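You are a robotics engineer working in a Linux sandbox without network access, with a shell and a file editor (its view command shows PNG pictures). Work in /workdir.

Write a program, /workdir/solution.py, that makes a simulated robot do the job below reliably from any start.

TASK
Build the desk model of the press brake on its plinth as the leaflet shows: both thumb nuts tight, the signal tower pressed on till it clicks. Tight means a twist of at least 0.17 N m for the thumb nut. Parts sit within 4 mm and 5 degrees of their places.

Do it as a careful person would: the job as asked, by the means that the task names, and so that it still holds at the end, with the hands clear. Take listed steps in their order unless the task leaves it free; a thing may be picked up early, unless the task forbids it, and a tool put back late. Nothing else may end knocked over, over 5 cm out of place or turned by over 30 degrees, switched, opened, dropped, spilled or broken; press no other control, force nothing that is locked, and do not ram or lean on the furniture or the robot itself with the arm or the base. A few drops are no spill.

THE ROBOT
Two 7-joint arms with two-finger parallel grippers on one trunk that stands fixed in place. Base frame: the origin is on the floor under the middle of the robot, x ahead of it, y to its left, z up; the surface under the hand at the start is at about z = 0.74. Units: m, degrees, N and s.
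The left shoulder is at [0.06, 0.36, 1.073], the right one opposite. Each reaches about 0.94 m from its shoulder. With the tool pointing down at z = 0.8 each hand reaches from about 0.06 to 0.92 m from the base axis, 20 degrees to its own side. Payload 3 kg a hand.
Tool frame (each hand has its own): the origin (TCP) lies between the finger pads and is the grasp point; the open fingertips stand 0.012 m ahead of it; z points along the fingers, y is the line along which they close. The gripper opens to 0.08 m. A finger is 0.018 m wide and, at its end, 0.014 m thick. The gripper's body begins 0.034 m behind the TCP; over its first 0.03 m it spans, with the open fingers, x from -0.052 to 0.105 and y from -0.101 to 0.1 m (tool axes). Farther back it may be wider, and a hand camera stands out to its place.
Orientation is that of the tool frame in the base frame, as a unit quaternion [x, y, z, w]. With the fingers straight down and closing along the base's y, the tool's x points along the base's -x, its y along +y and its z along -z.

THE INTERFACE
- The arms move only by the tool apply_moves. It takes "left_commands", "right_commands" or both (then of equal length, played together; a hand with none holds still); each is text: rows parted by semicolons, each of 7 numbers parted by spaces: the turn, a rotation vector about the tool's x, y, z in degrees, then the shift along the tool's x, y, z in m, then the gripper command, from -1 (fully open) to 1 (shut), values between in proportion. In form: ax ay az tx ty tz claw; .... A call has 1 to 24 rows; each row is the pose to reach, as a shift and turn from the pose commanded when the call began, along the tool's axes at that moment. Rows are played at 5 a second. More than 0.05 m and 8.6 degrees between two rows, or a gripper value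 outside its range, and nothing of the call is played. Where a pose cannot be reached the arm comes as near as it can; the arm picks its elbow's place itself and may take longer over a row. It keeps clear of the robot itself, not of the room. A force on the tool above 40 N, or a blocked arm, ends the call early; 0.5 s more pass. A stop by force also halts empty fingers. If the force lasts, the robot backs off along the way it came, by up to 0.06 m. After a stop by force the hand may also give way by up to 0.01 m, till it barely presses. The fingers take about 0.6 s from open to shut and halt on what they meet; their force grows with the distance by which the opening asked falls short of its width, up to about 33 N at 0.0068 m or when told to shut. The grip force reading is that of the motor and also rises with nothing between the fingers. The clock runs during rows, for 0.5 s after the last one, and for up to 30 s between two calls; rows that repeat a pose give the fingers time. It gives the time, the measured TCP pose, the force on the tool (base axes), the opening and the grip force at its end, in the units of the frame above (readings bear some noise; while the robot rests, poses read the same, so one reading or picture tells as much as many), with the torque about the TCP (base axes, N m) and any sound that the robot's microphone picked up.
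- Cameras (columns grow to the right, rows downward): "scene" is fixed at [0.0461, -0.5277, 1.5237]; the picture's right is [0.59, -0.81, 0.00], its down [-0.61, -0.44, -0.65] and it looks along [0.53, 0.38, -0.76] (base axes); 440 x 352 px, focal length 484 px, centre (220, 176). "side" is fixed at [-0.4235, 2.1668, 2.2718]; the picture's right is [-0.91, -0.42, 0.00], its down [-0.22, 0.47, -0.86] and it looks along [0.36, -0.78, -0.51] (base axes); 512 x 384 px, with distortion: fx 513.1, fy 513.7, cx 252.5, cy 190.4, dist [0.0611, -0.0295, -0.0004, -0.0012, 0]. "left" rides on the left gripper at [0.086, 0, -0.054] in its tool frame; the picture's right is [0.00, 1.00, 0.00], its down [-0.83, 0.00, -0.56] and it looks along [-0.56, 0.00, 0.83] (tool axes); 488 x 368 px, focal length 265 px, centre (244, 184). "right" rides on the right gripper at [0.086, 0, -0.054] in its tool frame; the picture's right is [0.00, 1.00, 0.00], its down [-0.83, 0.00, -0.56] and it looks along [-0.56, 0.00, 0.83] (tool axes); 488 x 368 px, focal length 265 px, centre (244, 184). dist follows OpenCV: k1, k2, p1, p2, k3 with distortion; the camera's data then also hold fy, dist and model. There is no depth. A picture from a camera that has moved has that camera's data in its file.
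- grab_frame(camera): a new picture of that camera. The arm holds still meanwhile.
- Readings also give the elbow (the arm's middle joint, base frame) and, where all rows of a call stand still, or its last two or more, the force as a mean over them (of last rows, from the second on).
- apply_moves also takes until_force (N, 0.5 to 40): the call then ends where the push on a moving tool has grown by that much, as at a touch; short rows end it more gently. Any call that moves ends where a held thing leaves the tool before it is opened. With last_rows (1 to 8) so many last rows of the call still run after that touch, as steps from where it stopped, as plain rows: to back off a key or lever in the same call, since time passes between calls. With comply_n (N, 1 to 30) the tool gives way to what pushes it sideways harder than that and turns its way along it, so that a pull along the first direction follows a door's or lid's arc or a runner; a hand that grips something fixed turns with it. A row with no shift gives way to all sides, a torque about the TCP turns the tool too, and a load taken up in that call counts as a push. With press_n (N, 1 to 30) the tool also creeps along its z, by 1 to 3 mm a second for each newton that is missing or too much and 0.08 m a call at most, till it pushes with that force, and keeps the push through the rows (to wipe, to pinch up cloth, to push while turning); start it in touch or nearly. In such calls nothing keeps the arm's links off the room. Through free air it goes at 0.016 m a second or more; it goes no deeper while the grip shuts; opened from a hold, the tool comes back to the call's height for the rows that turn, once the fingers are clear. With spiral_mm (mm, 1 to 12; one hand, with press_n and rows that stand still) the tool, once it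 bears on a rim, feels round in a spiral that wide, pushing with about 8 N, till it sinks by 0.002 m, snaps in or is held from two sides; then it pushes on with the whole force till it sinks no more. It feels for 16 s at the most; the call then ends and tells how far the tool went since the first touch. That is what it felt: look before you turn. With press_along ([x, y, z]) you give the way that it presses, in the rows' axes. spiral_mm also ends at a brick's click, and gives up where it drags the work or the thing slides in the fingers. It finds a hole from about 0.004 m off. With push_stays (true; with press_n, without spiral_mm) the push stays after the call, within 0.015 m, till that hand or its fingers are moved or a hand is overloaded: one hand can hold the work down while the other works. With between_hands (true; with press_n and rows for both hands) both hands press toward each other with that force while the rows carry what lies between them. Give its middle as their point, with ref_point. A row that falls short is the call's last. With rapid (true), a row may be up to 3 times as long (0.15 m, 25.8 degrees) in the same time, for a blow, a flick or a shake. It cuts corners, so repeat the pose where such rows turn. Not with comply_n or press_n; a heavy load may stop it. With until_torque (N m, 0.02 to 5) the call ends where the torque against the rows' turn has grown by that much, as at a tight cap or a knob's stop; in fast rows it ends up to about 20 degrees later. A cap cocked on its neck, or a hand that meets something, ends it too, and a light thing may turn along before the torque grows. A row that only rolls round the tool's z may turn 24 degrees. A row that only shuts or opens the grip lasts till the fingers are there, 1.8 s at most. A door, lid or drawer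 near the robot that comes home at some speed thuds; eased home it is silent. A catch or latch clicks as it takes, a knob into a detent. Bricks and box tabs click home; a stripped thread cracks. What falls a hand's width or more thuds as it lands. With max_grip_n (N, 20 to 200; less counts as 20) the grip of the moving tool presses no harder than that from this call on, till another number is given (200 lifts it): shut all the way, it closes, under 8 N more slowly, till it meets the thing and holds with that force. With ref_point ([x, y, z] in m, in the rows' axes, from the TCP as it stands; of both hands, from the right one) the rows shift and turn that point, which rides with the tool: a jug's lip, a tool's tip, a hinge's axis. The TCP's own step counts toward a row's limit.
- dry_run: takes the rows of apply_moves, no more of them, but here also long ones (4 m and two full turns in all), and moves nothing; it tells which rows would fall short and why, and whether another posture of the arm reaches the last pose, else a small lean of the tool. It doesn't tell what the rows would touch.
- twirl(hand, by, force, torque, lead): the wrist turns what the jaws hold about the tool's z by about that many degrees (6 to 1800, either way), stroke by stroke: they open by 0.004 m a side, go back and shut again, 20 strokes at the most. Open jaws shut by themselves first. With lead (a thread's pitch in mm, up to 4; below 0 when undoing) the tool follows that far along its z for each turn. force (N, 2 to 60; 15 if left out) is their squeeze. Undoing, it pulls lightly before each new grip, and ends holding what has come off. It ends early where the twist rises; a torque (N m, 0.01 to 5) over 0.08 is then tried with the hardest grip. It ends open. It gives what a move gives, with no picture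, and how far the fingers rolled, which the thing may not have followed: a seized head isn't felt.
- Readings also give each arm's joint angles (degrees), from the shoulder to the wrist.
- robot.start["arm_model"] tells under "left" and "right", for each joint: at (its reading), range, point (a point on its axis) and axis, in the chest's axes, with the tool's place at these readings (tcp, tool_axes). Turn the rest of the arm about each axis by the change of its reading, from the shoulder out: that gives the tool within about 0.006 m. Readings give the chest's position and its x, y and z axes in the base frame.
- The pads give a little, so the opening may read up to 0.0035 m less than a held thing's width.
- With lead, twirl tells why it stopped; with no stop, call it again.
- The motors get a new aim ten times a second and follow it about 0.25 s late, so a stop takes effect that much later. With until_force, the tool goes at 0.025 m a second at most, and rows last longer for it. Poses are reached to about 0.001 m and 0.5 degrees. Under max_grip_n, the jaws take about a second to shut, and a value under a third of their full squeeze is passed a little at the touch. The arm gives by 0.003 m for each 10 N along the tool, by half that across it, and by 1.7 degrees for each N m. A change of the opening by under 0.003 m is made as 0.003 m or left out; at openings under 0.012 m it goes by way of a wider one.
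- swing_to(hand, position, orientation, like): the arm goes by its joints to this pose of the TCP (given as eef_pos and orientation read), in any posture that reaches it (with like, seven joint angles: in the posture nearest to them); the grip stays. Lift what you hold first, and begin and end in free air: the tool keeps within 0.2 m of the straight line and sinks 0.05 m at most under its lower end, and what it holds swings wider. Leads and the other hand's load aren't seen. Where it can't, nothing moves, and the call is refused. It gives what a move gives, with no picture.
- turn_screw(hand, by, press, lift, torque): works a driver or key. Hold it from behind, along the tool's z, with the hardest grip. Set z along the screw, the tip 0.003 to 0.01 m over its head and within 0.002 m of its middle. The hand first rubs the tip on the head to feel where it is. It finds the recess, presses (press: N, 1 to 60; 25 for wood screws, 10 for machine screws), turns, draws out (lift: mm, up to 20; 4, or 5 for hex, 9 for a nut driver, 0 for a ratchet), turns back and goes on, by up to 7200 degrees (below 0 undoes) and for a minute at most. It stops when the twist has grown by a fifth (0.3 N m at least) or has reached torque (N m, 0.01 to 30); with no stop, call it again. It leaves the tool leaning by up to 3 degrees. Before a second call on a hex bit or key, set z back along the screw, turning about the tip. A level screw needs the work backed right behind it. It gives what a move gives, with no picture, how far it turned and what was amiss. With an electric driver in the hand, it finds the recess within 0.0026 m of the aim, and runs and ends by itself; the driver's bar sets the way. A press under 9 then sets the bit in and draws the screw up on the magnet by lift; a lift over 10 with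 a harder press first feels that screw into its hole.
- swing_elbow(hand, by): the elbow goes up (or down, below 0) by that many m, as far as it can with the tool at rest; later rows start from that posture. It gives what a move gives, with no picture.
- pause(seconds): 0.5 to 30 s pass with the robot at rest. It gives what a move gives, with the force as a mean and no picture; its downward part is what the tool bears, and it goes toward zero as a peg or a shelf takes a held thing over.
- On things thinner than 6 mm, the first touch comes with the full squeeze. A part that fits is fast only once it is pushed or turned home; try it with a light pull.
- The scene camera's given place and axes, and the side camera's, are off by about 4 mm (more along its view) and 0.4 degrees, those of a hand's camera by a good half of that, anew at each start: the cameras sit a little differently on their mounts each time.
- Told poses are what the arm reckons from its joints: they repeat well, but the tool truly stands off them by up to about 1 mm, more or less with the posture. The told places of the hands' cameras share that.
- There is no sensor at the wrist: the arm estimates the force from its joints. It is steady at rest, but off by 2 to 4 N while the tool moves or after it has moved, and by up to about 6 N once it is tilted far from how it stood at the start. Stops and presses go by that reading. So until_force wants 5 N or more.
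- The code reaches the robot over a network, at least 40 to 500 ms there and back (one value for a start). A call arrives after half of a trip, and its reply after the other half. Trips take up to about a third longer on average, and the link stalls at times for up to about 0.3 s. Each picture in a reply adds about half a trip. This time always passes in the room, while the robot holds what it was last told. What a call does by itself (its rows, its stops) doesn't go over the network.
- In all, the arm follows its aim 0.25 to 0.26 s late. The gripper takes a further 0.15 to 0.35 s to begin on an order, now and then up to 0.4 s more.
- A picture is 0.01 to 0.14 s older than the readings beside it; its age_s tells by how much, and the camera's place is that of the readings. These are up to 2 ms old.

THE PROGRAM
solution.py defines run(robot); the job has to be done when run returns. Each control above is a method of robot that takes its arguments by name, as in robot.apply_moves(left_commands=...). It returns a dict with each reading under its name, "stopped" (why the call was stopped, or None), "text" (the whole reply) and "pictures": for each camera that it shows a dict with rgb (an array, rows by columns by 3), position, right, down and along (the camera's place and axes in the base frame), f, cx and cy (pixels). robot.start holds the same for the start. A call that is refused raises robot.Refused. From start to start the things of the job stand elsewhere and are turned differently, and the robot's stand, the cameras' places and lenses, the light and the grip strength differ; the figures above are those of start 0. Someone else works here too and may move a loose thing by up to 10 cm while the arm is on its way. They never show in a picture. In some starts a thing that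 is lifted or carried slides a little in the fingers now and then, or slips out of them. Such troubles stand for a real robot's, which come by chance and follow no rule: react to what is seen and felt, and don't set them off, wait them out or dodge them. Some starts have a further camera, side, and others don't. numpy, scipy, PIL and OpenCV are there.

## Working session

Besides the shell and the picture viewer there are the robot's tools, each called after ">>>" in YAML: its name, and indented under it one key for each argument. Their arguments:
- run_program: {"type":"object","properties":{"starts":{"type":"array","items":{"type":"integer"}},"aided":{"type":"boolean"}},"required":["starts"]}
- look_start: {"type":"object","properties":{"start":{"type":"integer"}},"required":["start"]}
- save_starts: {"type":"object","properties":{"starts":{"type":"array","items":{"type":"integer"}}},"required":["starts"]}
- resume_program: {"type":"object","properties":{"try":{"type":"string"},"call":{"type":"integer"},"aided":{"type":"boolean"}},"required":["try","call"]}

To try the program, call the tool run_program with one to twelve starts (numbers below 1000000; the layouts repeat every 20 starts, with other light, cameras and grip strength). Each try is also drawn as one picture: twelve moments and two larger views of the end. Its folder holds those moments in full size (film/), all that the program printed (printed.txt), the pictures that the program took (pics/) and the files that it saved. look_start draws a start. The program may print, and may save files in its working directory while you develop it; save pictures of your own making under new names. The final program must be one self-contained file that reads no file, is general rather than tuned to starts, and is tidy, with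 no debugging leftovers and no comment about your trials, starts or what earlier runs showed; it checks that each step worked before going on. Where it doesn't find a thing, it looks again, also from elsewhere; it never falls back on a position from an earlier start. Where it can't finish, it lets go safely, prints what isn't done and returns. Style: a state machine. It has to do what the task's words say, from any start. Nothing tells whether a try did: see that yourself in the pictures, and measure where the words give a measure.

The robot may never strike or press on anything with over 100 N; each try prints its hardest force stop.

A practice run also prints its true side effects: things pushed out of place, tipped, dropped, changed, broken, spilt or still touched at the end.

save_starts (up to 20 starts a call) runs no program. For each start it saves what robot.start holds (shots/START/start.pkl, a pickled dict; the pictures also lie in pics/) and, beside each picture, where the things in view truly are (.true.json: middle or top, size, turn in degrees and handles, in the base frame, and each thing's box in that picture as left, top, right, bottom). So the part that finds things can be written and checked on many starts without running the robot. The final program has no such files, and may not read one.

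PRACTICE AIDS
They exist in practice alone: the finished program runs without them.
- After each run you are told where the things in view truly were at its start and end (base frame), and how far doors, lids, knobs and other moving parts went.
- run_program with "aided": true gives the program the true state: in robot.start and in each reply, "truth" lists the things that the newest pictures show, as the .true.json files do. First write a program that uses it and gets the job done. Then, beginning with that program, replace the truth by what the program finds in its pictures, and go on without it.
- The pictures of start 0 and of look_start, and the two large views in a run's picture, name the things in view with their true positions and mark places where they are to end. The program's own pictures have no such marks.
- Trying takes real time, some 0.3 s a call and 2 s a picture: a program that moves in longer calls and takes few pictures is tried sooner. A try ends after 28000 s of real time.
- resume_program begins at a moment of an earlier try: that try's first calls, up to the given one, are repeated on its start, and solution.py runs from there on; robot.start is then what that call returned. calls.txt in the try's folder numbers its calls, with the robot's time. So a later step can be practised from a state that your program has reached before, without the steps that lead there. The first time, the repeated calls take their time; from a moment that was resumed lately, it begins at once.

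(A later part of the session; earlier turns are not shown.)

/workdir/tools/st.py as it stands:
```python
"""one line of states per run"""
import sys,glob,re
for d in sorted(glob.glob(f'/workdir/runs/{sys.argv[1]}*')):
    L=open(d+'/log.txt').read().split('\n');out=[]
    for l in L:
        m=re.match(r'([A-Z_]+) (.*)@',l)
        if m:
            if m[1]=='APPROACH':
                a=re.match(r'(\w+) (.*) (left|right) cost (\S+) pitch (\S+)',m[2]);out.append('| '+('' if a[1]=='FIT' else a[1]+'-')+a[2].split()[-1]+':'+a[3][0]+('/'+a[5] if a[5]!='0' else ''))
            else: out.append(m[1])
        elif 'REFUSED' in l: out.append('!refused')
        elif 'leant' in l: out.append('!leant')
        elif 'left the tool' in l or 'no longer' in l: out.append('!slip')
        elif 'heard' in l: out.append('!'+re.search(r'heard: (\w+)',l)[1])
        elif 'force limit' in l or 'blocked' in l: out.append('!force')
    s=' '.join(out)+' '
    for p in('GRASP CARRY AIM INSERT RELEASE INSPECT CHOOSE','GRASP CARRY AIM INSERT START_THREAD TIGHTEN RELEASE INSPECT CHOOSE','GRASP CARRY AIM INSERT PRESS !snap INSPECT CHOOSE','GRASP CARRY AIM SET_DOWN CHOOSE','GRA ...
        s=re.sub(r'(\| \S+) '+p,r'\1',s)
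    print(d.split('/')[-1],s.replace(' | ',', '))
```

>>> run_program:
  starts: [143,145,147,148,152,154,155,141,144,149,156,157]
  aided: true

```text
start 143: the program ran to its end; ended at 812 s after 303 calls; force stops 0; side effects: none; picture: runs/019_start143/film.png
truly, at the start (base frame, m): model plinth middle [0.804, -0.03, 0.749], turned 11.0 degrees; model bed middle [0.743, 0.218, 0.772], turned -91.0 degrees; model die middle [0.605, 0.28, 0.748], turned 48.0 degrees; model back gauge middle [0.686, 0.219, 0.774], turned -91.0 degrees; side frame middle [0.798, -0.225, 0.815], turned -105.0 degrees; side frame middle [0.785, -0.273, 0.815], turned -105.0 degrees; tie bar middle [0.793, 0.217, 0.762], turned -91.0 degrees; model ram middle [0.842, 0.216, 0.775], turned -91.0 degrees; drive housing middle [0.742, -0.149, 0.76], turned -12.0 degrees; drive housing middle [0.61, -0.094, 0.76], turned -1.0 degrees; top cover middle [0.607, -0.332, 0.754], turned 81.0 degrees; fence post middle [0.74, -0.353, 0.796], turned -105.0 degrees; fence post middle [0.802, -0.369, 0.796], turned -105.0 degrees; fence panel middle [0.782, -0.32, 0.781], turned -105.0 degrees; thumb nut middle [0.811, 0.087, 0.747], turned 110.0 degrees; thumb nut middle [0.571, -0.138, 0.747], turned -115.0 degrees
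truly, at the end (base frame, m): model plinth middle [0.678, -0.036, 0.749], turned 7.0 degrees; model bed middle [0.697, -0.065, 0.772], turned 8.0 degrees; model die middle [0.697, -0.066, 0.794], turned 7.0 degrees; model back gauge middle [0.693, -0.03, 0.774], turned 7.0 degrees; side frame middle [0.754, -0.019, 0.815], turned 8.0 degrees; side frame middle [0.631, -0.035, 0.815], turned 7.0 degrees; tie bar middle [0.793, 0.217, 0.762], turned -91.0 degrees; model ram middle [0.816, 0.2, 0.771], turned -92.0 degrees; drive housing middle [0.601, 0.08, 0.76], turned 0.0 degrees; drive housing middle [0.54, 0.14, 0.76], turned 0.0 degrees; top cover middle [0.607, -0.332, 0.754], turned 81.0 degrees; fence post middle [0.74, -0.352, 0.796], turned -105.0 degrees; fence post middle [0.802, -0.369, 0.796], turned -105.0 degrees; fence panel middle [0.782, -0.32, 0.781], turned -105.0 degrees; thumb nut middle [0.531, 0.08, 0.747], turned 97.0 degrees; thumb nut middle [0.571, -0.138, 0.747], turned -115.0 degrees
Not done: ram, tie bar, drive housing, drive housing, top cover, thumb nut, thumb nut, fence post, fence post, signal tower, fence panel

start 145: the program ran to its end; ended at 194 s after 96 calls; force stops 0; side effects: none; picture: runs/019_start145/film.png
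truly, at the start (base frame, m): model plinth middle [0.664, 0.049, 0.749], turned -159.0 degrees; model bed middle [0.675, 0.345, 0.772], turned -122.0 degrees; model die middle [0.474, 0.167, 0.748], turned -100.0 degrees; model back gauge middle [0.627, 0.375, 0.774], turned -122.0 degrees; side frame middle [0.744, -0.14, 0.815], turned -96.0 degrees; side frame middle [0.738, -0.19, 0.815], turned -96.0 degrees; tie bar middle [0.718, 0.319, 0.762], turned -122.0 degrees; model ram middle [0.76, 0.293, 0.775], turned -122.0 degrees; drive housing middle [0.53, 0.234, 0.76], turned -137.0 degrees; drive housing middle [0.49, 0.082, 0.76], turned -134.0 degrees; top cover middle [0.578, -0.143, 0.754], turned -86.0 degrees; fence post middle [0.706, -0.275, 0.796], turned -96.0 degrees; fence post middle [0.769, -0.282, 0.796], turned -96.0 degrees; fence panel middle [0.742, -0.237, 0.781], turned -96.0 degrees; thumb nut middle [0.455, -0.12, 0.747], turned 67.0 degrees; thumb nut middle [0.466, -0.216, 0.747], turned -25.0 degrees
truly, at the end (base frame, m): model plinth middle [0.664, 0.049, 0.749], turned -159.0 degrees; model bed middle [0.675, 0.345, 0.772], turned -122.0 degrees; model die middle [0.474, 0.167, 0.748], turned -100.0 degrees; model back gauge middle [0.65, 0.039, 0.774], turned -159.0 degrees; side frame middle [0.744, -0.14, 0.815], turned -96.0 degrees; side frame middle [0.738, -0.19, 0.815], turned -96.0 degrees; tie bar middle [0.718, 0.319, 0.762], turned -122.0 degrees; model ram middle [0.76, 0.293, 0.775], turned -122.0 degrees; drive housing middle [0.53, 0.234, 0.76], turned -137.0 degrees; drive housing middle [0.49, 0.082, 0.76], turned -134.0 degrees; top cover middle [0.578, -0.143, 0.754], turned -86.0 degrees; fence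 post middle [0.706, -0.275, 0.796], turned -96.0 degrees; fence post middle [0.769, -0.282, 0.796], turned -96.0 degrees; fence panel middle [0.742, -0.237, 0.781], turned -96.0 degrees; thumb nut middle [0.455, -0.12, 0.747], turned 67.0 degrees; thumb nut middle [0.466, -0.216, 0.747], turned -25.0 degrees
Not done: bed, die, side frame, side frame, ram, tie bar, drive housing, drive housing, top cover, thumb nut, thumb nut, fence post, fence post, signal tower, fence panel

start 147: the program ran to its end; ended at 198 s after 94 calls; force stops 0; side effects: none; picture: runs/019_start147/film.png
truly, at the start (base frame, m): model plinth middle [0.661, 0.113, 0.749], turned 170.0 degrees; model bed middle [0.653, 0.314, 0.772], turned -101.0 degrees; model die middle [0.488, -0.024, 0.748], turned -106.0 degrees; model back gauge middle [0.598, 0.325, 0.774], turned -101.0 degrees; side frame middle [0.695, -0.114, 0.815], turned -99.0 degrees; side frame middle [0.687, -0.164, 0.815], turned -99.0 degrees; tie bar middle [0.702, 0.304, 0.762], turned -101.0 degrees; model ram middle [0.751, 0.294, 0.775], turned -101.0 degrees; drive housing middle [0.6, 0.0, 0.76], turned -51.0 degrees; drive housing middle [0.445, 0.227, 0.76], turned -91.0 degrees; top cover middle [0.494, -0.176, 0.754], turned -142.0 degrees; fence post middle [0.651, -0.247, 0.796], turned -99.0 degrees; fence post middle [0.714, -0.257, 0.796], turned -99.0 degrees; fence panel middle [0.689, -0.211, 0.781], turned -99.0 degrees; thumb nut middle [0.426, -0.078, 0.747], turned -129.0 degrees; thumb nut middle [0.509, 0.209, 0.747], turned -18.0 degrees
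truly, at the end (base frame, m): model plinth middle [0.661, 0.113, 0.749], turned 170.0 degrees; model bed middle [0.653, 0.314, 0.772], turned -101.0 degrees; model die middle [0.488, -0.024, 0.748], turned -106.0 degrees; model back gauge middle [0.644, 0.112, 0.774], turned 170.0 degrees; side frame middle [0.695, -0.114, 0.815], turned -99.0 degrees; side frame middle [0.687, -0.164, 0.815], turned -99.0 degrees; tie bar middle [0.702, 0.304, 0.762], turned -101.0 degrees; model ram middle [0.751, 0.294, 0.775], turned -101.0 degrees; drive housing middle [0.6, 0.0, 0.76], turned -51.0 degrees; drive housing middle [0.445, 0.227, 0.76], turned -91.0 degrees; top cover middle [0.494, -0.176, 0.754], turned -142.0 degrees; fence post middle [0.651, -0.247, 0.796], turned -99.0 degrees; fence post middle [0.714, -0.257, 0.796], turned -99.0 degrees; fence panel middle [0.689, -0.211, 0.781], turned -99.0 degrees; thumb nut middle [0.426, -0.078, 0.747], turned -129.0 degrees; thumb nut middle [0.509, 0.209, 0.747], turned -18.0 degrees
Not done: bed, die, side frame, side frame, ram, tie bar, drive housing, drive housing, top cover, thumb nut, thumb nut, fence post, fence post, signal tower, fence panel

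start 148: the program ran to its end; ended at 204 s after 101 calls; force stops 0; side effects: none; picture: runs/019_start148/film.png
truly, at the start (base frame, m): model plinth middle [0.708, 0.023, 0.749], turned -88.0 degrees; model bed middle [0.722, 0.263, 0.772], turned -103.0 degrees; model die middle [0.531, 0.209, 0.748], turned -118.0 degrees; model back gauge middle [0.667, 0.276, 0.774], turned -103.0 degrees; side frame middle [0.775, -0.196, 0.815], turned -103.0 degrees; side frame middle [0.764, -0.245, 0.815], turned -103.0 degrees; tie bar middle [0.771, 0.252, 0.762], turned -103.0 degrees; model ram middle [0.819, 0.241, 0.775], turned -103.0 degrees; drive housing middle [0.823, -0.033, 0.76], turned -179.0 degrees; drive housing middle [0.505, -0.113, 0.76], turned 116.0 degrees; top cover middle [0.632, -0.368, 0.754], turned 101.0 degrees; fence post middle [0.722, -0.326, 0.796], turned -103.0 degrees; fence post middle [0.784, -0.34, 0.796], turned -103.0 degrees; fence panel middle [0.762, -0.292, 0.781], turned -103.0 degrees; thumb nut middle [0.587, -0.166, 0.747], turned -45.0 degrees; thumb nut middle [0.594, 0.187, 0.747], turned 80.0 degrees
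truly, at the end (base frame, m): model plinth middle [0.708, 0.023, 0.749], turned -88.0 degrees; model bed middle [0.722, 0.263, 0.772], turned -103.0 degrees; model die middle [0.531, 0.209, 0.748], turned -118.0 degrees; model back gauge middle [0.712, 0.007, 0.774], turned -88.0 degrees; side frame middle [0.775, -0.196, 0.815], turned -103.0 degrees; side frame middle [0.764, -0.245, 0.815], turned -103.0 degrees; tie bar middle [0.771, 0.252, 0.762], turned -103.0 degrees; model ram middle [0.819, 0.241, 0.775], turned -103.0 degrees; drive housing middle [0.823, -0.033, 0.76], turned -179.0 degrees; drive housing middle [0.505, -0.113, 0.76], turned 116.0 degrees; top cover middle [0.632, -0.368, 0.754], turned 101.0 degrees; fence post middle [0.722, -0.326, 0.796], turned -103.0 degrees; fence post middle [0.784, -0.34, 0.796], turned -103.0 degrees; fence panel middle [0.762, -0.292, 0.781], turned -103.0 degrees; thumb nut middle [0.587, -0.166, 0.747], turned -45.0 degrees; thumb nut middle [0.594, 0.187, 0.747], turned 80.0 degrees
Not done: bed, die, side frame, side frame, ram, tie bar, drive housing, drive housing, top cover, thumb nut, thumb nut, fence post, fence post, signal tower, fence panel

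start 152: the program ran to its end; ended at 998 s after 440 calls; force stops 0; side effects: none; picture: runs/019_start152/film.png
truly, at the start (base frame, m): model plinth middle [0.707, -0.079, 0.749], turned 175.0 degrees; model bed middle [0.645, 0.173, 0.772], turned -64.0 degrees; model die middle [0.495, 0.165, 0.748], turned 74.0 degrees; model back gauge middle [0.593, 0.148, 0.774], turned -64.0 degrees; side frame middle [0.706, -0.252, 0.815], turned -85.0 degrees; side frame middle [0.711, -0.302, 0.815], turned -85.0 degrees; tie bar middle [0.69, 0.195, 0.762], turned -64.0 degrees; model ram middle [0.734, 0.216, 0.775], turned -64.0 degrees; drive housing middle [0.433, -0.061, 0.76], turned -114.0 degrees; drive housing middle [0.561, -0.266, 0.76], turned -149.0 degrees; top cover middle [0.521, -0.403, 0.754], turned -38.0 degrees; fence post middle [0.695, -0.392, 0.796], turned -85.0 degrees; fence post middle [0.759, -0.386, 0.796], turned -85.0 degrees; fence panel middle [0.723, -0.347, 0.781], turned -85.0 degrees; thumb nut middle [0.432, -0.172, 0.747], turned 31.0 degrees; thumb nut middle [0.51, -0.008, 0.747], turned 28.0 degrees
truly, at the end (base frame, m): model plinth middle [0.693, -0.086, 0.749], turned 177.0 degrees; model bed middle [0.678, -0.053, 0.772], turned -3.0 degrees; model die middle [0.678, -0.053, 0.794], turned -3.0 degrees; model back gauge middle [0.677, -0.089, 0.774], turned 177.0 degrees; side frame middle [0.615, -0.088, 0.815], turned 176.0 degrees; side frame middle [0.738, -0.095, 0.815], turned 177.0 degrees; tie bar middle [0.674, -0.128, 0.859], turned -3.0 degrees; model ram middle [0.679, -0.054, 0.846], turned -3.0 degrees; drive housing middle [0.638, -0.045, 0.857], turned 177.0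 degrees; drive housing middle [0.72, -0.05, 0.857], turned 177.0 degrees; top cover middle [0.676, -0.096, 0.892], turned -3.0 degrees; fence post middle [0.695, -0.392, 0.796], turned -85.0 degrees; fence post middle [0.759, -0.386, 0.796], turned -85.0 degrees; fence panel middle [0.723, -0.347, 0.781], turned -85.0 degrees; thumb nut middle [0.615, -0.091, 0.888], turned 5.0 degrees; thumb nut middle [0.738, -0.098, 0.888], turned -5.0 degrees
Not done: fence post, fence post, signal tower, fence panel

start 154: the program ran to its end; ended at 199 s after 102 calls; force stops 0; side effects: none; picture: runs/019_start154/film.png
truly, at the start (base frame, m): model plinth middle [0.747, 0.01, 0.749], turned -90.0 degrees; model bed middle [0.622, 0.283, 0.772], turned -116.0 degrees; model die middle [0.617, -0.015, 0.748], turned -89.0 degrees; model back gauge middle [0.571, 0.308, 0.774], turned -116.0 degrees; side frame middle [0.789, -0.195, 0.815], turned -90.0 degrees; side frame middle [0.789, -0.245, 0.815], turned -90.0 degrees; tie bar middle [0.667, 0.261, 0.762], turned -116.0 degrees; model ram middle [0.712, 0.239, 0.775], turned -116.0 degrees; drive housing middle [0.861, -0.081, 0.76], turned 153.0 degrees; drive housing middle [0.566, -0.024, 0.76], turned 160.0 degrees; top cover middle [0.579, -0.327, 0.754], turned -97.0 degrees; fence post middle [0.767, -0.333, 0.796], turned -90.0 degrees; fence post middle [0.831, -0.333, 0.796], turned -90.0 degrees; fence panel middle [0.798, -0.291, 0.781], turned -90.0 degrees; thumb nut middle [0.681, -0.213, 0.747], turned 119.0 degrees; thumb nut middle [0.581, -0.154, 0.747], turned -3.0 degrees
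truly, at the end (base frame, m): model plinth middle [0.747, 0.01, 0.749], turned -90.0 degrees; model bed middle [0.622, 0.283, 0.772], turned -116.0 degrees; model die middle [0.617, -0.015, 0.748], turned -89.0 degrees; model back gauge middle [0.75, -0.006, 0.774], turned -90.0 degrees; side frame middle [0.789, -0.195, 0.815], turned -90.0 degrees; side frame middle [0.789, -0.245, 0.815], turned -90.0 degrees; tie bar middle [0.667, 0.261, 0.762], turned -116.0 degrees; model ram middle [0.712, 0.239, 0.775], turned -116.0 degrees; drive housing middle [0.861, -0.081, 0.76], turned 153.0 degrees; drive housing middle [0.566, -0.024, 0.76], turned 160.0 degrees; top cover middle [0.579, -0.327, 0.754], turned -97.0 degrees; fence post middle [0.767, -0.333, 0.796], turned -90.0 degrees; fence post middle [0.831, -0.333, 0.796], turned -90.0 degrees; fence panel middle [0.798, -0.291, 0.781], turned -90.0 degrees; thumb nut middle [0.681, -0.213, 0.747], turned 119.0 degrees; thumb nut middle [0.581, -0.154, 0.747], turned -3.0 degrees
Not done: bed, die, side frame, side frame, ram, tie bar, drive housing, drive housing, top cover, thumb nut, thumb nut, fence post, fence post, signal tower, fence panel

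start 155: the program ran to its end; ended at 229 s after 103 calls; force stops 0; side effects: none; picture: runs/019_start155/film.png
truly, at the start (base frame, m): model plinth middle [0.617, -0.003, 0.749], turned -55.0 degrees; model bed middle [0.703, 0.29, 0.772], turned -90.0 degrees; model die middle [0.784, 0.075, 0.748], turned -80.0 degrees; model back gauge middle [0.646, 0.291, 0.774], turned -90.0 degrees; side frame middle [0.681, -0.219, 0.815], turned -94.0 degrees; side frame middle [0.677, -0.269, 0.815], turned -94.0 degrees; tie bar middle [0.753, 0.29, 0.762], turned -90.0 degrees; model ram middle [0.802, 0.29, 0.775], turned -90.0 degrees; drive housing middle [0.565, 0.238, 0.76], turned 135.0 degrees; drive housing middle [0.423, -0.103, 0.76], turned 110.0 degrees; top cover middle [0.5, -0.222, 0.754], turned 145.0 degrees; fence post middle [0.648, -0.356, 0.796], turned -94.0 degrees; fence post middle [0.712, -0.36, 0.796], turned -94.0 degrees; fence panel middle [0.683, -0.316, 0.781], turned -94.0 degrees; thumb nut middle [0.476, -0.11, 0.747], turned 85.0 degrees; thumb nut middle [0.808, -0.092, 0.747], turned -37.0 degrees
truly, at the end (base frame, m): model plinth middle [0.617, -0.003, 0.749], turned -55.0 degrees; model bed middle [0.703, 0.29, 0.772], turned -90.0 degrees; model die middle [0.784, 0.075, 0.748], turned -80.0 degrees; model back gauge middle [0.629, -0.013, 0.774], turned -55.0 degrees; side frame middle [0.681, -0.219, 0.815], turned -94.0 degrees; side frame middle [0.677, -0.269, 0.815], turned -94.0 degrees; tie bar middle [0.753, 0.29, 0.762], turned -90.0 degrees; model ram middle [0.802, 0.29, 0.775], turned -90.0 degrees; drive housing middle [0.565, 0.238, 0.76], turned 135.0 degrees; drive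 housing middle [0.423, -0.103, 0.76], turned 110.0 degrees; top cover middle [0.5, -0.222, 0.754], turned 145.0 degrees; fence post middle [0.648, -0.356, 0.796], turned -94.0 degrees; fence post middle [0.712, -0.36, 0.796], turned -94.0 degrees; fence panel middle [0.683, -0.316, 0.781], turned -94.0 degrees; thumb nut middle [0.476, -0.11, 0.747], turned 85.0 degrees; thumb nut middle [0.808, -0.092, 0.747], turned -37.0 degrees
Not done: bed, die, side frame, side frame, ram, tie bar, drive housing, drive housing, top cover, thumb nut, thumb nut, fence post, fence post, signal tower, fence panel

start 141: the program ran to its end; ended at 235 s after 115 calls; force stops 0; side effects: none; picture: runs/019_start141/film.png
truly, at the start (base frame, m): model plinth middle [0.573, -0.08, 0.749], turned 134.0 degrees; model bed middle [0.571, 0.188, 0.772], turned -110.0 degrees; model die middle [0.37, -0.058, 0.748], turned 76.0 degrees; model back gauge middle [0.518, 0.208, 0.774], turned -110.0 degrees; side frame middle [0.556, -0.297, 0.815], turned -84.0 degrees; side frame middle [0.561, -0.347, 0.815], turned -84.0 degrees; tie bar middle [0.618, 0.17, 0.762], turned -110.0 degrees; model ram middle [0.664, 0.153, 0.775], turned -110.0 degrees; drive housing middle [0.419, 0.183, 0.76], turned 69.0 degrees; drive housing middle [0.344, 0.168, 0.76], turned 69.0 degrees; top cover middle [0.405, -0.426, 0.754], turned -131.0 degrees; fence post middle [0.548, -0.437, 0.796], turned -84.0 degrees; fence post middle [0.612, -0.43, 0.796], turned -84.0 degrees; fence panel middle [0.575, -0.392, 0.781], turned -84.0 degrees; thumb nut middle [0.695, -0.27, 0.747], turned -131.0 degrees; thumb nut middle [0.428, 0.012, 0.747], turned 91.0 degrees
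truly, at the end (base frame, m): model plinth middle [0.573, -0.08, 0.749], turned 134.0 degrees; model bed middle [0.571, 0.188, 0.772], turned -110.0 degrees; model die middle [0.37, -0.058, 0.748], turned 76.0 degrees; model back gauge middle [0.558, -0.071, 0.774], turned 134.0 degrees; side frame middle [0.556, -0.297, 0.815], turned -84.0 degrees; side frame middle [0.561, -0.347, 0.815], turned -84.0 degrees; tie bar middle [0.618, 0.17, 0.762], turned -110.0 degrees; model ram middle [0.664, 0.153, 0.775], turned -110.0 degrees; drive housing middle [0.419, 0.183, 0.76], turned 69.0 degrees; drive housing middle [0.344, 0.168, 0.76], turned 69.0 degrees; top cover middle [0.405, -0.426, 0.754], turned -131.0 degrees; fence post middle [0.548, -0.437, 0.796], turned -84.0 degrees; fence post middle [0.612, -0.43, 0.796], turned -84.0 degrees; fence panel middle [0.575, -0.392, 0.781], turned -84.0 degrees; thumb nut middle [0.695, -0.27, 0.747], turned -131.0 degrees; thumb nut middle [0.428, 0.012, 0.747], turned 91.0 degrees
Not done: bed, die, side frame, side frame, ram, tie bar, drive housing, drive housing, top cover, thumb nut, thumb nut, fence post, fence post, signal tower, fence panel

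start 144: the program ran to its end; ended at 227 s after 122 calls; force stops 0; side effects: none; picture: runs/019_start144/film.png
truly, at the start (base frame, m): model plinth middle [0.669, -0.057, 0.749], turned 95.0 degrees; model bed middle [0.638, 0.264, 0.772], turned -111.0 degrees; model die middle [0.474, 0.282, 0.748], turned 143.0 degrees; model back gauge middle [0.585, 0.284, 0.774], turned -111.0 degrees; side frame middle [0.7, -0.219, 0.815], turned -85.0 degrees; side frame middle [0.704, -0.269, 0.815], turned -85.0 degrees; tie bar middle [0.684, 0.246, 0.762], turned -111.0 degrees; model ram middle [0.731, 0.228, 0.775], turned -111.0 degrees; drive housing middle [0.439, 0.023, 0.76], turned 120.0 degrees; drive housing middle [0.49, 0.167, 0.76], turned 38.0 degrees; top cover middle [0.513, -0.466, 0.754], turned -146.0 degrees; fence post middle [0.689, -0.359, 0.796], turned -85.0 degrees; fence post middle [0.753, -0.354, 0.796], turned -85.0 degrees; fence panel middle [0.717, -0.315, 0.781], turned -85.0 degrees; thumb nut middle [0.772, 0.037, 0.747], turned 25.0 degrees; thumb nut middle [0.47, -0.041, 0.747], turned 71.0 degrees
truly, at the end (base frame, m): model plinth middle [0.669, -0.057, 0.749], turned 95.0 degrees; model bed middle [0.638, 0.264, 0.772], turned -111.0 degrees; model die middle [0.474, 0.282, 0.748], turned 143.0 degrees; model back gauge middle [0.664, -0.041, 0.774], turned 95.0 degrees; side frame middle [0.7, -0.219, 0.815], turned -85.0 degrees; side frame middle [0.704, -0.269, 0.815], turned -85.0 degrees; tie bar middle [0.685, 0.246, 0.762], turned -111.0 degrees; model ram middle [0.731, 0.228, 0.775], turned -111.0 degrees; drive housing middle [0.439, 0.023, 0.76], turned 120.0 degrees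; drive housing middle [0.49, 0.167, 0.76], turned 38.0 degrees; top cover middle [0.513, -0.466, 0.754], turned -146.0 degrees; fence post middle [0.689, -0.359, 0.796], turned -85.0 degrees; fence post middle [0.753, -0.354, 0.796], turned -85.0 degrees; fence panel middle [0.717, -0.315, 0.781], turned -85.0 degrees; thumb nut middle [0.772, 0.037, 0.747], turned 25.0 degrees; thumb nut middle [0.47, -0.041, 0.747], turned 71.0 degrees
Not done: bed, die, side frame, side frame, ram, tie bar, drive housing, drive housing, top cover, thumb nut, thumb nut, fence post, fence post, signal tower, fence panel

start 149: the program ran to its end; ended at 999 s after 438 calls; force stops 0; side effects: none; picture: runs/019_start149/film.png
truly, at the start (base frame, m): model plinth middle [0.682, 0.009, 0.749], turned 97.0 degrees; model bed middle [0.686, 0.3, 0.772], turned -83.0 degrees; model die middle [0.522, 0.079, 0.748], turned -159.0 degrees; model back gauge middle [0.63, 0.294, 0.774], turned -83.0 degrees; side frame middle [0.761, -0.187, 0.815], turned -89.0 degrees; side frame middle [0.761, -0.237, 0.815], turned -89.0 degrees; tie bar middle [0.736, 0.306, 0.762], turned -83.0 degrees; model ram middle [0.785, 0.312, 0.775], turned -83.0 degrees; drive housing middle [0.538, -0.14, 0.76], turned -154.0 degrees; drive housing middle [0.5, -0.004, 0.76], turned -116.0 degrees; top cover middle [0.578, -0.351, 0.754], turned 151.0 degrees; fence post middle [0.74, -0.326, 0.796], turned -89.0 degrees; fence post middle [0.804, -0.325, 0.796], turned -89.0 degrees; fence panel middle [0.771, -0.283, 0.781], turned -89.0 degrees; thumb nut middle [0.532, 0.159, 0.747], turned -166.0 degrees; thumb nut middle [0.788, -0.043, 0.747], turned 89.0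 degrees
truly, at the end (base frame, m): model plinth middle [0.682, 0.009, 0.749], turned 97.0 degrees; model bed middle [0.712, 0.029, 0.772], turned -83.0 degrees; model die middle [0.712, 0.029, 0.794], turned 96.0 degrees; model back gauge middle [0.676, 0.025, 0.774], turned 97.0 degrees; side frame middle [0.681, -0.038, 0.815], turned 97.0 degrees; side frame middle [0.666, 0.085, 0.815], turned 96.0 degrees; tie bar middle [0.637, 0.02, 0.859], turned -83.0 degrees; model ram middle [0.712, 0.028, 0.846], turned -83.0 degrees; drive housing middle [0.722, -0.011, 0.857], turned 97.0 degrees; drive housing middle [0.712, 0.07, 0.857], turned 97.0 degrees; top cover middle [0.67, 0.024, 0.892], turned 98.0 degrees; fence post middle [0.74, -0.325, 0.796], turned -89.0 degrees; fence post middle [0.804, -0.324, 0.796], turned -89.0 degrees; fence panel middle [0.771, -0.283, 0.781], turned -89.0 degrees; thumb nut middle [0.663, 0.085, 0.888], turned 179.0 degrees; thumb nut middle [0.678, -0.038, 0.888], turned 71.0 degrees
Not done: fence post, fence post, signal tower, fence panel

start 156: the program ran to its end; ended at 415 s after 216 calls; force stops 0; side effects: none; picture: runs/019_start156/film.png
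truly, at the start (base frame, m): model plinth middle [0.684, -0.029, 0.749], turned 141.0 degrees; model bed middle [0.542, 0.215, 0.772], turned -96.0 degrees; model die middle [0.461, -0.112, 0.748], turned -143.0 degrees; model back gauge middle [0.485, 0.221, 0.774], turned -96.0 degrees; side frame middle [0.684, -0.227, 0.815], turned -91.0 degrees; side frame middle [0.683, -0.277, 0.815], turned -91.0 degrees; tie bar middle [0.591, 0.21, 0.762], turned -96.0 degrees; model ram middle [0.641, 0.205, 0.775], turned -96.0 degrees; drive housing middle [0.437, 0.081, 0.76], turned 119.0 degrees; drive housing middle [0.517, 0.048, 0.76], turned 27.0 degrees; top cover middle [0.523, -0.263, 0.754], turned -119.0 degrees; fence post middle [0.657, -0.365, 0.796], turned -91.0 degrees; fence post middle [0.721, -0.366, 0.796], turned -91.0 degrees; fence panel middle [0.69, -0.324, 0.781], turned -91.0 degrees; thumb nut middle [0.437, -0.027, 0.747], turned 177.0 degrees; thumb nut middle [0.454, 0.029, 0.747], turned -37.0 degrees
truly, at the end (base frame, m): model plinth middle [0.684, -0.029, 0.749], turned 141.0 degrees; model bed middle [0.692, 0.006, 0.772], turned -39.0 degrees; model die middle [0.692, 0.006, 0.794], turned 141.0 degrees; model back gauge middle [0.67, -0.022, 0.774], turned 141.0 degrees; side frame middle [0.716, -0.063, 0.815], turned 141.0 degrees; side frame middle [0.619, 0.015, 0.815], turned 141.0 degrees; tie bar middle [0.592, 0.21, 0.762], turned -96.0 degrees; model ram middle [0.692, 0.006, 0.846], turned -39.0 degrees; drive housing middle [0.437, 0.081, 0.76], turned 119.0 degrees; drive housing middle [0.517, 0.048, 0.76], turned 27.0 degrees; top cover middle [0.523, -0.263, 0.754], turned -119.0 degrees; fence post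 middle [0.657, -0.365, 0.796], turned -91.0 degrees; fence post middle [0.721, -0.366, 0.796], turned -91.0 degrees; fence panel middle [0.69, -0.324, 0.781], turned -91.0 degrees; thumb nut middle [0.437, -0.027, 0.747], turned 177.0 degrees; thumb nut middle [0.454, 0.029, 0.747], turned -37.0 degrees
Not done: tie bar, drive housing, drive housing, top cover, thumb nut, thumb nut, fence post, fence post, signal tower, fence panel

start 157: the program ran to its end; ended at 206 s after 100 calls; force stops 0; side effects: none; picture: runs/019_start157/film.png
truly, at the start (base frame, m): model plinth middle [0.678, 0.089, 0.749], turned 87.0 degrees; model bed middle [0.684, 0.323, 0.772], turned -91.0 degrees; model die middle [0.527, 0.388, 0.748], turned -1.0 degrees; model back gauge middle [0.627, 0.324, 0.774], turned -91.0 degrees; side frame middle [0.762, -0.164, 0.815], turned -81.0 degrees; side frame middle [0.77, -0.213, 0.815], turned -81.0 degrees; tie bar middle [0.734, 0.322, 0.762], turned -91.0 degrees; model ram middle [0.783, 0.321, 0.775], turned -91.0 degrees; drive housing middle [0.795, 0.071, 0.76], turned -136.0 degrees; drive housing middle [0.803, -0.071, 0.76], turned 113.0 degrees; top cover middle [0.545, -0.227, 0.754], turned -126.0 degrees; fence post middle [0.762, -0.304, 0.796], turned -81.0 degrees; fence post middle [0.825, -0.294, 0.796], turned -81.0 degrees; fence panel middle [0.787, -0.258, 0.781], turned -81.0 degrees; thumb nut middle [0.53, -0.09, 0.747], turned 56.0 degrees; thumb nut middle [0.542, 0.029, 0.747], turned 102.0 degrees
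truly, at the end (base frame, m): model plinth middle [0.678, 0.089, 0.749], turned 87.0 degrees; model bed middle [0.684, 0.323, 0.772], turned -91.0 degrees; model die middle [0.527, 0.388, 0.748], turned -1.0 degrees; model back gauge middle [0.676, 0.105, 0.774], turned 87.0 degrees; side frame middle [0.762, -0.164, 0.815], turned -81.0 degrees; side frame middle [0.77, -0.213, 0.815], turned -81.0 degrees; tie bar middle [0.734, 0.322, 0.762], turned -91.0 degrees; model ram middle [0.783, 0.321, 0.775], turned -91.0 degrees; drive housing middle [0.795, 0.071, 0.76], turned -136.0 degrees; drive housing middle [0.803, -0.071, 0.76], turned 113.0 degrees; top cover middle [0.545, -0.227, 0.754], turned -126.0 degrees; fence post middle [0.762, -0.304, 0.796], turned -81.0 degrees; fence post middle [0.825, -0.294, 0.796], turned -81.0 degrees; fence panel middle [0.787, -0.258, 0.781], turned -81.0 degrees; thumb nut middle [0.53, -0.09, 0.747], turned 56.0 degrees; thumb nut middle [0.542, 0.029, 0.747], turned 102.0 degrees
Not done: bed, die, side frame, side frame, ram, tie bar, drive housing, drive housing, top cover, thumb nut, thumb nut, fence post, fence post, signal tower, fence panel
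```

```bash
cd /workdir && python tools/st.py 019
```

```text
019_start141 SURVEY CHOOSE, gauge:l, bed:l CHOOSE, bed:l/1 CHOOSE, bed:r CHOOSE, bed:l CHOOSE, bed:l CHOOSE, bed:r CHOOSE, bed:r CHOOSE, bed:r CHOOSE, bed:l CHOOSE, bed:l CHOOSE FINISH 
019_start143 SURVEY CHOOSE, gauge:l/27, bed:l/16, SET_ASIDE-housing:l, TOW-bed:r GRASP TOW RELEASE INSPECT CHOOSE, TOW-bed:r GRASP TOW RELEASE INSPECT CHOOSE, SET_ASIDE-housing:r/16, SET_ASIDE-nut:l/16, die:l, frame:r, frame:r/8, ram:l/8 GRASP CARRY !slip SEARCH SEARCH CHOOSE, bar:l SEARCH CHOOSE, bar:l SEARCH CHOOSE, HAND_OVER-ram:l/30 SEARCH CHOOSE, bar:l CHOOSE, bar:l/2 CHOOSE, bar:l/2 CHOOSE, bar:l/2 CHOOSE, bar:l/3 CHOOSE, bar:l/3 CHOOSE, bar:l/1 CHOOSE, bar:l/2 CHOOSE FINISH 
019_start144 SURVEY CHOOSE, gauge:l, bed:l CHOOSE, bed:l CHOOSE, bed:l CHOOSE, bed:l CHOOSE, bed:l CHOOSE, bed:l CHOOSE, bed:l CHOOSE, bed:l CHOOSE, bed:l CHOOSE, bed:l CHOOSE FINISH 
019_start145 SURVEY CHOOSE, gauge:l, bed:l CHOOSE, bed:l CHOOSE, bed:l CHOOSE, bed:l CHOOSE, bed:l CHOOSE, bed:l CHOOSE, bed:l CHOOSE, bed:l CHOOSE, bed:l CHOOSE, bed:l CHOOSE FINISH 
019_start147 SURVEY CHOOSE, gauge:l, bed:l CHOOSE, bed:l CHOOSE, bed:l CHOOSE, bed:l CHOOSE, bed:l CHOOSE, bed:l CHOOSE, bed:l CHOOSE, bed:l CHOOSE, bed:l CHOOSE, bed:l CHOOSE FINISH 
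019_start148 SURVEY CHOOSE, gauge:l, bed:l CHOOSE, bed:l CHOOSE, bed:l CHOOSE, bed:l CHOOSE, bed:l CHOOSE, bed:l/1 CHOOSE, bed:l CHOOSE, bed:l CHOOSE, bed:l CHOOSE, bed:l CHOOSE FINISH 
019_start149 SURVEY CHOOSE, gauge:l, bed:l, SET_ASIDE-nut:r/8, die:l, frame:r, frame:r, ram:l, bar:l CHOOSE, bar:l/2, housing:l GRASP CARRY AIM INSERT AIM INSERT AIM INSERT RELEASE INSPECT CHOOSE, housing:l/8, cover:r, nut:r, nut:l, post:r/8 CHOOSE, post:r/7 CHOOSE, post:r/7 CHOOSE, post:r/7 CHOOSE, post:r/7 CHOOSE, post:r/7 CHOOSE, post:r/7 CHOOSE, post:r/7 CHOOSE, post:r/7 CHOOSE, post:r/7 CHOOSE FINISH 
019_start152 SURVEY CHOOSE, gauge:r, bed:l, TOW-bed:l GRASP TOW RELEASE INSPECT CHOOSE, die:r, frame:r, frame:r, ram:l, bar:l CHOOSE, bar:l/2, housing:r GRASP CARRY !slip SEARCH SEARCH CHOOSE, housing:r, housing:r, cover:r, nut:r, nut:l, post:r/8 CHOOSE, post:r/7 CHOOSE, post:r/7 CHOOSE, post:r/7 CHOOSE, post:r/7 CHOOSE, post:r/7 CHOOSE, post:r/7 CHOOSE, post:r/7 CHOOSE, post:r/7 CHOOSE, post:r/7 CHOOSE, post:r/8 CHOOSE FINISH 
019_start154 SURVEY CHOOSE, gauge:l, bed:l CHOOSE, bed:l CHOOSE, bed:l CHOOSE, bed:l CHOOSE, bed:l CHOOSE, bed:l CHOOSE, bed:l CHOOSE, bed:l CHOOSE, bed:l CHOOSE, bed:l CHOOSE FINISH 
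019_start155 SURVEY CHOOSE, gauge:l, bed:l CHOOSE, bed:l CHOOSE, bed:l CHOOSE, bed:l CHOOSE, bed:l CHOOSE, bed:l CHOOSE, bed:l CHOOSE, bed:l CHOOSE, bed:l CHOOSE, bed:l CHOOSE FINISH 
019_start156 SURVEY CHOOSE, gauge:l, bed:l, die:l, frame:r, frame:r, ram:l, bar:l CHOOSE, bar:l CHOOSE, bar:l CHOOSE, bar:l CHOOSE, bar:l CHOOSE, bar:l CHOOSE, bar:l CHOOSE, bar:l CHOOSE, bar:l CHOOSE, bar:l CHOOSE FINISH 
019_start157 SURVEY CHOOSE, gauge:l, bed:l CHOOSE, bed:l CHOOSE, bed:l CHOOSE, bed:l CHOOSE, bed:l CHOOSE, bed:l CHOOSE, bed:l CHOOSE, bed:l CHOOSE, bed:l CHOOSE, bed:l CHOOSE FINISH 
```

```bash
cd /workdir && grep -n -A12 "APPROACH FIT bed" runs/019_start145/log.txt | cut -c1-200 | head -30; grep -n "def approach" -A22 /tmp/src017/g_job.py; grep -n "def recognise" -A14 /tmp/src017/e_bench.py
```

```text
158:APPROACH FIT bed left cost 0.2 pitch 0 grip [ 0.  0. 27.] @75 t=165 cpu=33
159-   #76 169s l  [675.3 345.6 828.3] F [-1.3 -0.8  2.5] Mz 0.1 o 19.1 g 0
160-        err [ 0.56  0.36 -0.41] q [  8  32  -7 112   6  36  56] elb [0.3  0.34 1.3 ] 
161-   #77 view 24 left
162-     align rack of plates 4 [0.1  0.64 0.   0.   0.   0.15] e 0.65 c 0.90 
163-     align bed 1 [-0.04 -0.1  -0.   -0.29  0.    0.  ] e 0.86 c 0.99 truth-est [-0.16 -0.6  -0.5 ] yaw -1 tilt 0
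164-CHOOSE  @77 t=169 cpu=34
165:APPROACH FIT bed left cost 0.2 pitch 0 grip [ 0.  0. 27.] @77 t=169 cpu=34
166-   #78 171s l  [675.2 345.6 828.2] F [-1.2 -0.9  2.4] Mz 0.1 o 19.1 g 0
167-        err [-0.08  0.76 -0.51] q [  8  32  -7 113   6  36  56] elb [0.3  0.34 1.3 ] 
168-   #79 view 25 left
169-     align rack of plates 4 [ 0.05 -0.04  0.    0.    0.    0.01] e 0.65 c 0.90 
170-     align bed 1 [-0.01 -0.11 -0.   -0.3   0.   -0.  ] e 0.86 c 0.99 truth-est [-0.23 -0.55 -0.5 ] yaw -1 tilt 0
171-CHOOSE  @79 t=171 cpu=34
172:APPROACH FIT bed left cost 0.2 pitch 0 grip [ 0.  0. 27.] @79 t=171 cpu=34
173-   #80 173s l  [675.3 345.  828.4] F [ 1.8 -0.7  1.4] Mz 0.08 o 19.1 g 0
174-        err [ 0.1   0.2  -0.31] q [  9  32  -7 112   6  37  56] elb [0.3  0.34 1.3 ] 
175-   #81 view 26 left
176-     align rack of plates 4 [-0.16  0.01  0.    0.    0.    0.02] e 0.66 c 0.90 
177-     align bed 1 [ 0.    0.2   0.    0.15 -0.   -0.  ] e 0.87 c 0.98 truth-est [-0.08 -0.75 -0.5 ] yaw -1 tilt 0
178-CHOOSE  @81 t=173 cpu=34
179:APPROACH FIT bed left cost 0.2 pitch 0 grip [ 0.  0. 27.] @81 t=173 cpu=34
180-   #82 176s l  [675.3 345.  828.4] F [ 0.5 -1.6  2.6] Mz 0.08 o 19.1 g 0
181-        err [-0.07  0.13 -0.31] q [  8  32  -7 112   6  36  56] elb [0.29 0.34 1.3 ] 
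182-   #83 view 27 left
183-     align rack of plates 4 [ 0.06  0.22  0.    0.    0.   -0.02] e 0.67 c 0.88 
184-     align bed 1 [-0.02  0.29 -0.    0.35  0.   -0.  ] e 0.89 c 1.00 truth-est [-0.12 -1.01 -0.49] yaw -1 tilt 0
185-CHOOSE  @83 t=176 cpu=35
186:APPROACH FIT bed left cost 0.2 pitch 0 grip [ 0.  0. 27.] @83 t=176 cpu=35
187-   #84 178s l  [675.8 344.6 828.2] F [-1.7 -0.2  1.2] Mz 0.04 o 19.1 g 0
169:    def approach(self):
170-        """Goes over the part and makes sure that it is still there."""
171-        plan, bench = self.plan, self.bench
172-        arm, part = plan.arm, plan.part
173-        part.pose = plan.start
174-        arm.asked_opening = plan.width + FINGER_ROOM
175-        if not self.travel(arm, raised(plan.start @ plan.grip, HOVER)):
176-            return State.CHOOSE
177-        views = [arm.look()]
178-        self.sought = bench.plinth if part.fitted else part.rack or part
179-        if not bench.recognise(self.sought, views):
180-            return State.SEARCH
181-        if self.sought is not part:
182-            align([part], views, bench.things, slack(0.6, 0.6, roll=1.5, pitch=1 * (part.kind is POST)))
183-        distance, angle = gap(plan.start, part.pose)
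184-        return State.GRASP if distance < 6 * MM and angle < 6 else State.CHOOSE
185-
186-    def grasp(self):
187-        """Takes the part and, unless it serves as a handle, lifts it clear."""
188-        plan = self.plan
189-        arm, part = plan.arm, plan.part
190-        if not arm.go(part.pose @ plan.grip, step=0.005, until_force=10):
191-            return self.lost()
63:    def recognise(self, thing, views):
64-        """Looks for the thing near where it is believed to be. Tells whether it was found."""
65-        before, group = thing.pose, self.group(thing)
66-        align(group, views, self.things, slack(24, 24, yaw=20 * thing.kind.turns))
67-        distance, angle = gap(before, thing.pose)
68-        if self.match(group, views) > GOOD_MATCH and distance < 0.02 and angle < 16:
69-            return True
70-        self.put(thing, before)
71-        return False
72-
73-    def locate_model(self, own, witness):
74-        """Fits the model to the working hand's view, and the other hand's view to the model."""
75-        self.put(self.plinth, PLINTH.on_table(self.plinth.pose))
76-        align(self.model, [own, witness], self.things, slack(10, 10, yaw=5))
77-        if self.match(self.model, [own, witness]) < GOOD_MATCH:
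```

```bash
cd /workdir && grep -n "APPROACH FIT ram" runs/019_start143/log.txt; awk '/APPROACH FIT ram/{f=1} f' runs/019_start143/log.txt | grep -v "err \[" | grep -v "^   #[0-9]* [0-9]*s [lr]  \[.*g [0-9]*$" | cut -c1-260 | head -70
```

```text
562:APPROACH FIT ram left cost 1.6 pitch 8 grip [ 0.  0. 39.] @227 t=605 cpu=69
APPROACH FIT ram left cost 1.6 pitch 8 grip [ 0.  0. 39.] @227 t=605 cpu=69
   #230 view 59 left
     align rack of plates 3 [-0.64 -1.3   0.    0.    0.   -0.28] e 0.41 c 0.84 
     align ram 1 [-0.08  0.9   0.    1.4   0.   -0.  ] e 0.70 c 0.63 truth-est [ 0.08 -0.05  0.11] yaw 0 tilt 2
GRASP ram @230 t=617 cpu=70
   #231 621s l {'until_force': 10} [843.1 216.4 795.8] F [1.7 0.4 0.7] Mz -0.1 o 18.5 g 0
CARRY ram @233 t=625 cpu=70
   #234 628s l  [812.8 161.7 992.3] F [1.8 1.8 1. ] Mz -0.13 o 0.0 g 18 heard: thud stopped in row 9 (left hand): the held thing left the tool; the commanded pose is now the measured one
SEARCH ram @236 t=631 cpu=70
   #238 640s l {'by': 0.1} [802.6 150.6 915.7] F [2.2 1.1 1.1] Mz -0.03 o 79.9 g 0 left hand out of reach, approached as far as the arm can: row 1
   #240 view 60 left
   #242 view 61 left
   #244 653s l {'by': 0.1} [803.9 151.3 916.3] F [ 1.  -0.2  0.7] Mz -0.05 o 79.9 g 0 left hand out of reach, approached as far as the arm can: row 1
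   #246 view 62 left
     search ram (array([0.83, 0.2 , 0.75]), -91, array([-0.  ,  1.  , -0.07]), np.float64(0.58), 'truth-est [ 0.05 19.28 17.22] yaw -1 tilt 63') 5.8s
SEARCH ram @246 t=654 cpu=76
   #249 view 63 left
   #251 view 64 left
   #253 view 65 left
     search ram (array([0.83, 0.2 , 0.75]), -91, array([-0.  ,  1.  , -0.07]), np.float64(0.71), 'truth-est [ 1.32 19.27 16.97] yaw -1 tilt 63') 4.0s
CHOOSE  @253 t=679 cpu=80
APPROACH FIT tie bar left cost 1.2 pitch 0 grip [35.  0. 33.] @253 t=679 cpu=82
   #255 691s l {'by': 0.1} [791.5 183.  820.6] F [1.3 0.2 2.2] Mz -0.15 o 19.1 g 0 left hand out of reach, approached as far as the arm can: row 1
   #257 view 66 left
     align rack of plates 2 [-1.27 -2.78  0.    0.    0.   -0.04] e 0.38 c 0.64 
SEARCH rack of plates @257 t=692 cpu=82
   #260 view 67 left
   #262 view 68 left
   #264 712s l {'by': 0.1} [786.  248.4 937.2] F [0.9 0.8 0.5] Mz 0.0 o 79.9 g 0 left hand out of reach, approached as far as the arm can: row 1
   #266 view 69 left
     search rack of plates (array([0.77, 0.22, 0.75]), -91, array([0., 0., 1.]), np.float64(0.46), '') 1.2s
CHOOSE  @266 t=714 cpu=84
APPROACH FIT tie bar left cost 1.2 pitch 0 grip [35.  0. 33.] @266 t=714 cpu=86
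   #268 view 70 left
     align rack of plates 2 [-1.86 -0.17  0.    0.    0.   -0.01] e 0.40 c 0.67 
SEARCH rack of plates @268 t=722 cpu=86
   #271 732s l {'by': 0.1} [743.9 187.5 936.3] F [0.8 0.3 0.5] Mz -0.09 o 79.6 g 0 left hand out of reach, approached as far as the arm can: row 1
   #273 view 71 left
   #275 view 72 left
   #277 view 73 left
     search rack of plates (array([0.77, 0.22, 0.75]), 89, array([0., 0., 1.]), np.float64(0.47), '') 1.1s
CHOOSE  @277 t=743 cpu=87
APPROACH HAND_OVER ram left cost 18.3 pitch 30 grip [ 41.05 -18.46  14.26] @277 t=743 cpu=89
   #280 view 74 left
     align ram 1 [  3.16   0.75 -10.95   0.01  -2.46  -0.17] e 0.09 c 0.02 truth-est [ -2.45 -20.02  28.07] yaw -4 tilt 63
SEARCH ram @280 t=757 cpu=89
   #282 view 75 left
   #284 view 76 left
   #286 view 77 left
     search ram (array([0.82, 0.2 , 0.77]), -92, array([-0.04,  0.93,  0.37]), np.float64(0.52), 'truth-est [0.56 3.97 2.13] yaw -0 tilt 63') 3.6s
CHOOSE  @286 t=773 cpu=93
APPROACH FIT tie bar left cost 1.2 pitch 0 grip [35.  0. 33.] @286 t=773 cpu=95
   #288 view 78 left
     align rack of plates 2 [ 2.38 -0.41  0.    0.    0.   -0.01] e 0.39 c 1.00 
     align tie bar 1 [ 0.   -0.4   0.    1.59 -0.   -0.  ] e 0.25 c 0.95 truth-est [ -1.82 -54.91   1.88] yaw -0 tilt 2
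CHOOSE  @288 t=783 cpu=95
APPROACH FIT tie bar left cost 1.4 pitch 2 grip [35.  0. 33.] @288 t=783 cpu=95
   #290 view 79 left
     align rack of plates 2 [-0.03 -0.12  0.    0.    0.    0.03] e 0.37 c 1.00 
     align tie bar 1 [-0.   -0.56  0.    2.29 -0.    0.  ] e 0.25 c 0.95 truth-est [ -1.8  -54.37   2.54] yaw -0 tilt 2
CHOOSE  @290 t=786 cpu=95
APPROACH FIT tie bar left cost 1.5 pitch 2 grip [35.  0. 33.] @290 t=786 cpu=95
   #292 view 80 left
     align rack of plates 2 [ 0.14 -0.21  0.    0.    0.    0.03] e 0.37 c 0.99 
     align tie bar 1 [ 0.   -0.61  0.    2.48  0.   -0.  ] e 0.27 c 0.95 truth-est [ -1.94 -54.04   2.71] yaw -0 tilt 2
CHOOSE  @292 t=789 cpu=96
APPROACH FIT tie bar left cost 1.6 pitch 2 grip [35.  0. 33.] @292 t=789 cpu=96
   #294 view 81 left
     align rack of plates 2 [-0.07  0.04  0.    0.    0.    0.  ] e 0.37 c 0.99 
     align tie bar 1 [-0.   -0.62  0.    2.51 -0.    0.  ] e 0.27 c 0.95 truth-est [ -1.87 -54.05   2.74] yaw -0 tilt 2
```

```bash
cd /workdir && for d in runs/01[2-9]*; do n=$(grep -c "^GRASP" $d/log.txt 2>/dev/null); s=$(awk '/^[A-Z_]+ /{st=$0} /left the tool/{print st, $4,$5,$6,$7}' $d/log.txt 2>/dev/null| sed 's/@.*cpu=[0-9]*//' | tr '\n' ';'); echo "$d $n $s"; done; python tools/vw.py 019_start143 63 64 65 75 76 77
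```

```text
runs/012_start41 0 
runs/013_start24 16 
runs/013_start30 16 
runs/013_start36 15 
runs/013_start41 1 
runs/014_start30 0 
runs/015_start30 1 
runs/016_start100 0 
runs/016_start102 0 
runs/016_start103 0 
runs/016_start105 0 
runs/016_start106 0 
runs/016_start107 0 
runs/016_start108 0 
runs/016_start112 0 
runs/016_start114 0 
runs/016_start115 0 
runs/016_start118 0 
runs/016_start119 0 
runs/017_start120 17 
runs/017_start122 17 
runs/017_start123 4 
runs/017_start125 18 
runs/017_start126 18 
runs/017_start127 24 CARRY top cover  [ 495.7 -176.5 889.9];
runs/017_start128 3 CARRY bed  [718.3 247.3 904.8] F;
runs/017_start132 19 GRASP fence post  [ 692.9 -392.1 897.3];
runs/017_start134 22 GRASP bed  [622.9 283.3 821.4] F;CARRY thumb nut  [ 600.8 -124.8 977.5];
runs/017_start135 3 
runs/017_start138 15 CARRY ram  [684.9 182.3 911.9] F;CARRY drive housing  [497.2 -28.9 967. ];
runs/017_start139 17 
runs/018_start125 11 
runs/018_start139 9 
runs/019_start141 1 
runs/019_start143 11 CARRY ram  [812.8 161.7 992.3] F;
runs/019_start144 1 
runs/019_start145 1 
runs/019_start147 1 
runs/019_start148 1 
runs/019_start149 13 
runs/019_start152 14 CARRY drive housing  [ 601.5 -208.9 965.6];
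runs/019_start154 1 
runs/019_start155 1 
runs/019_start156 6 
runs/019_start157 1 
```

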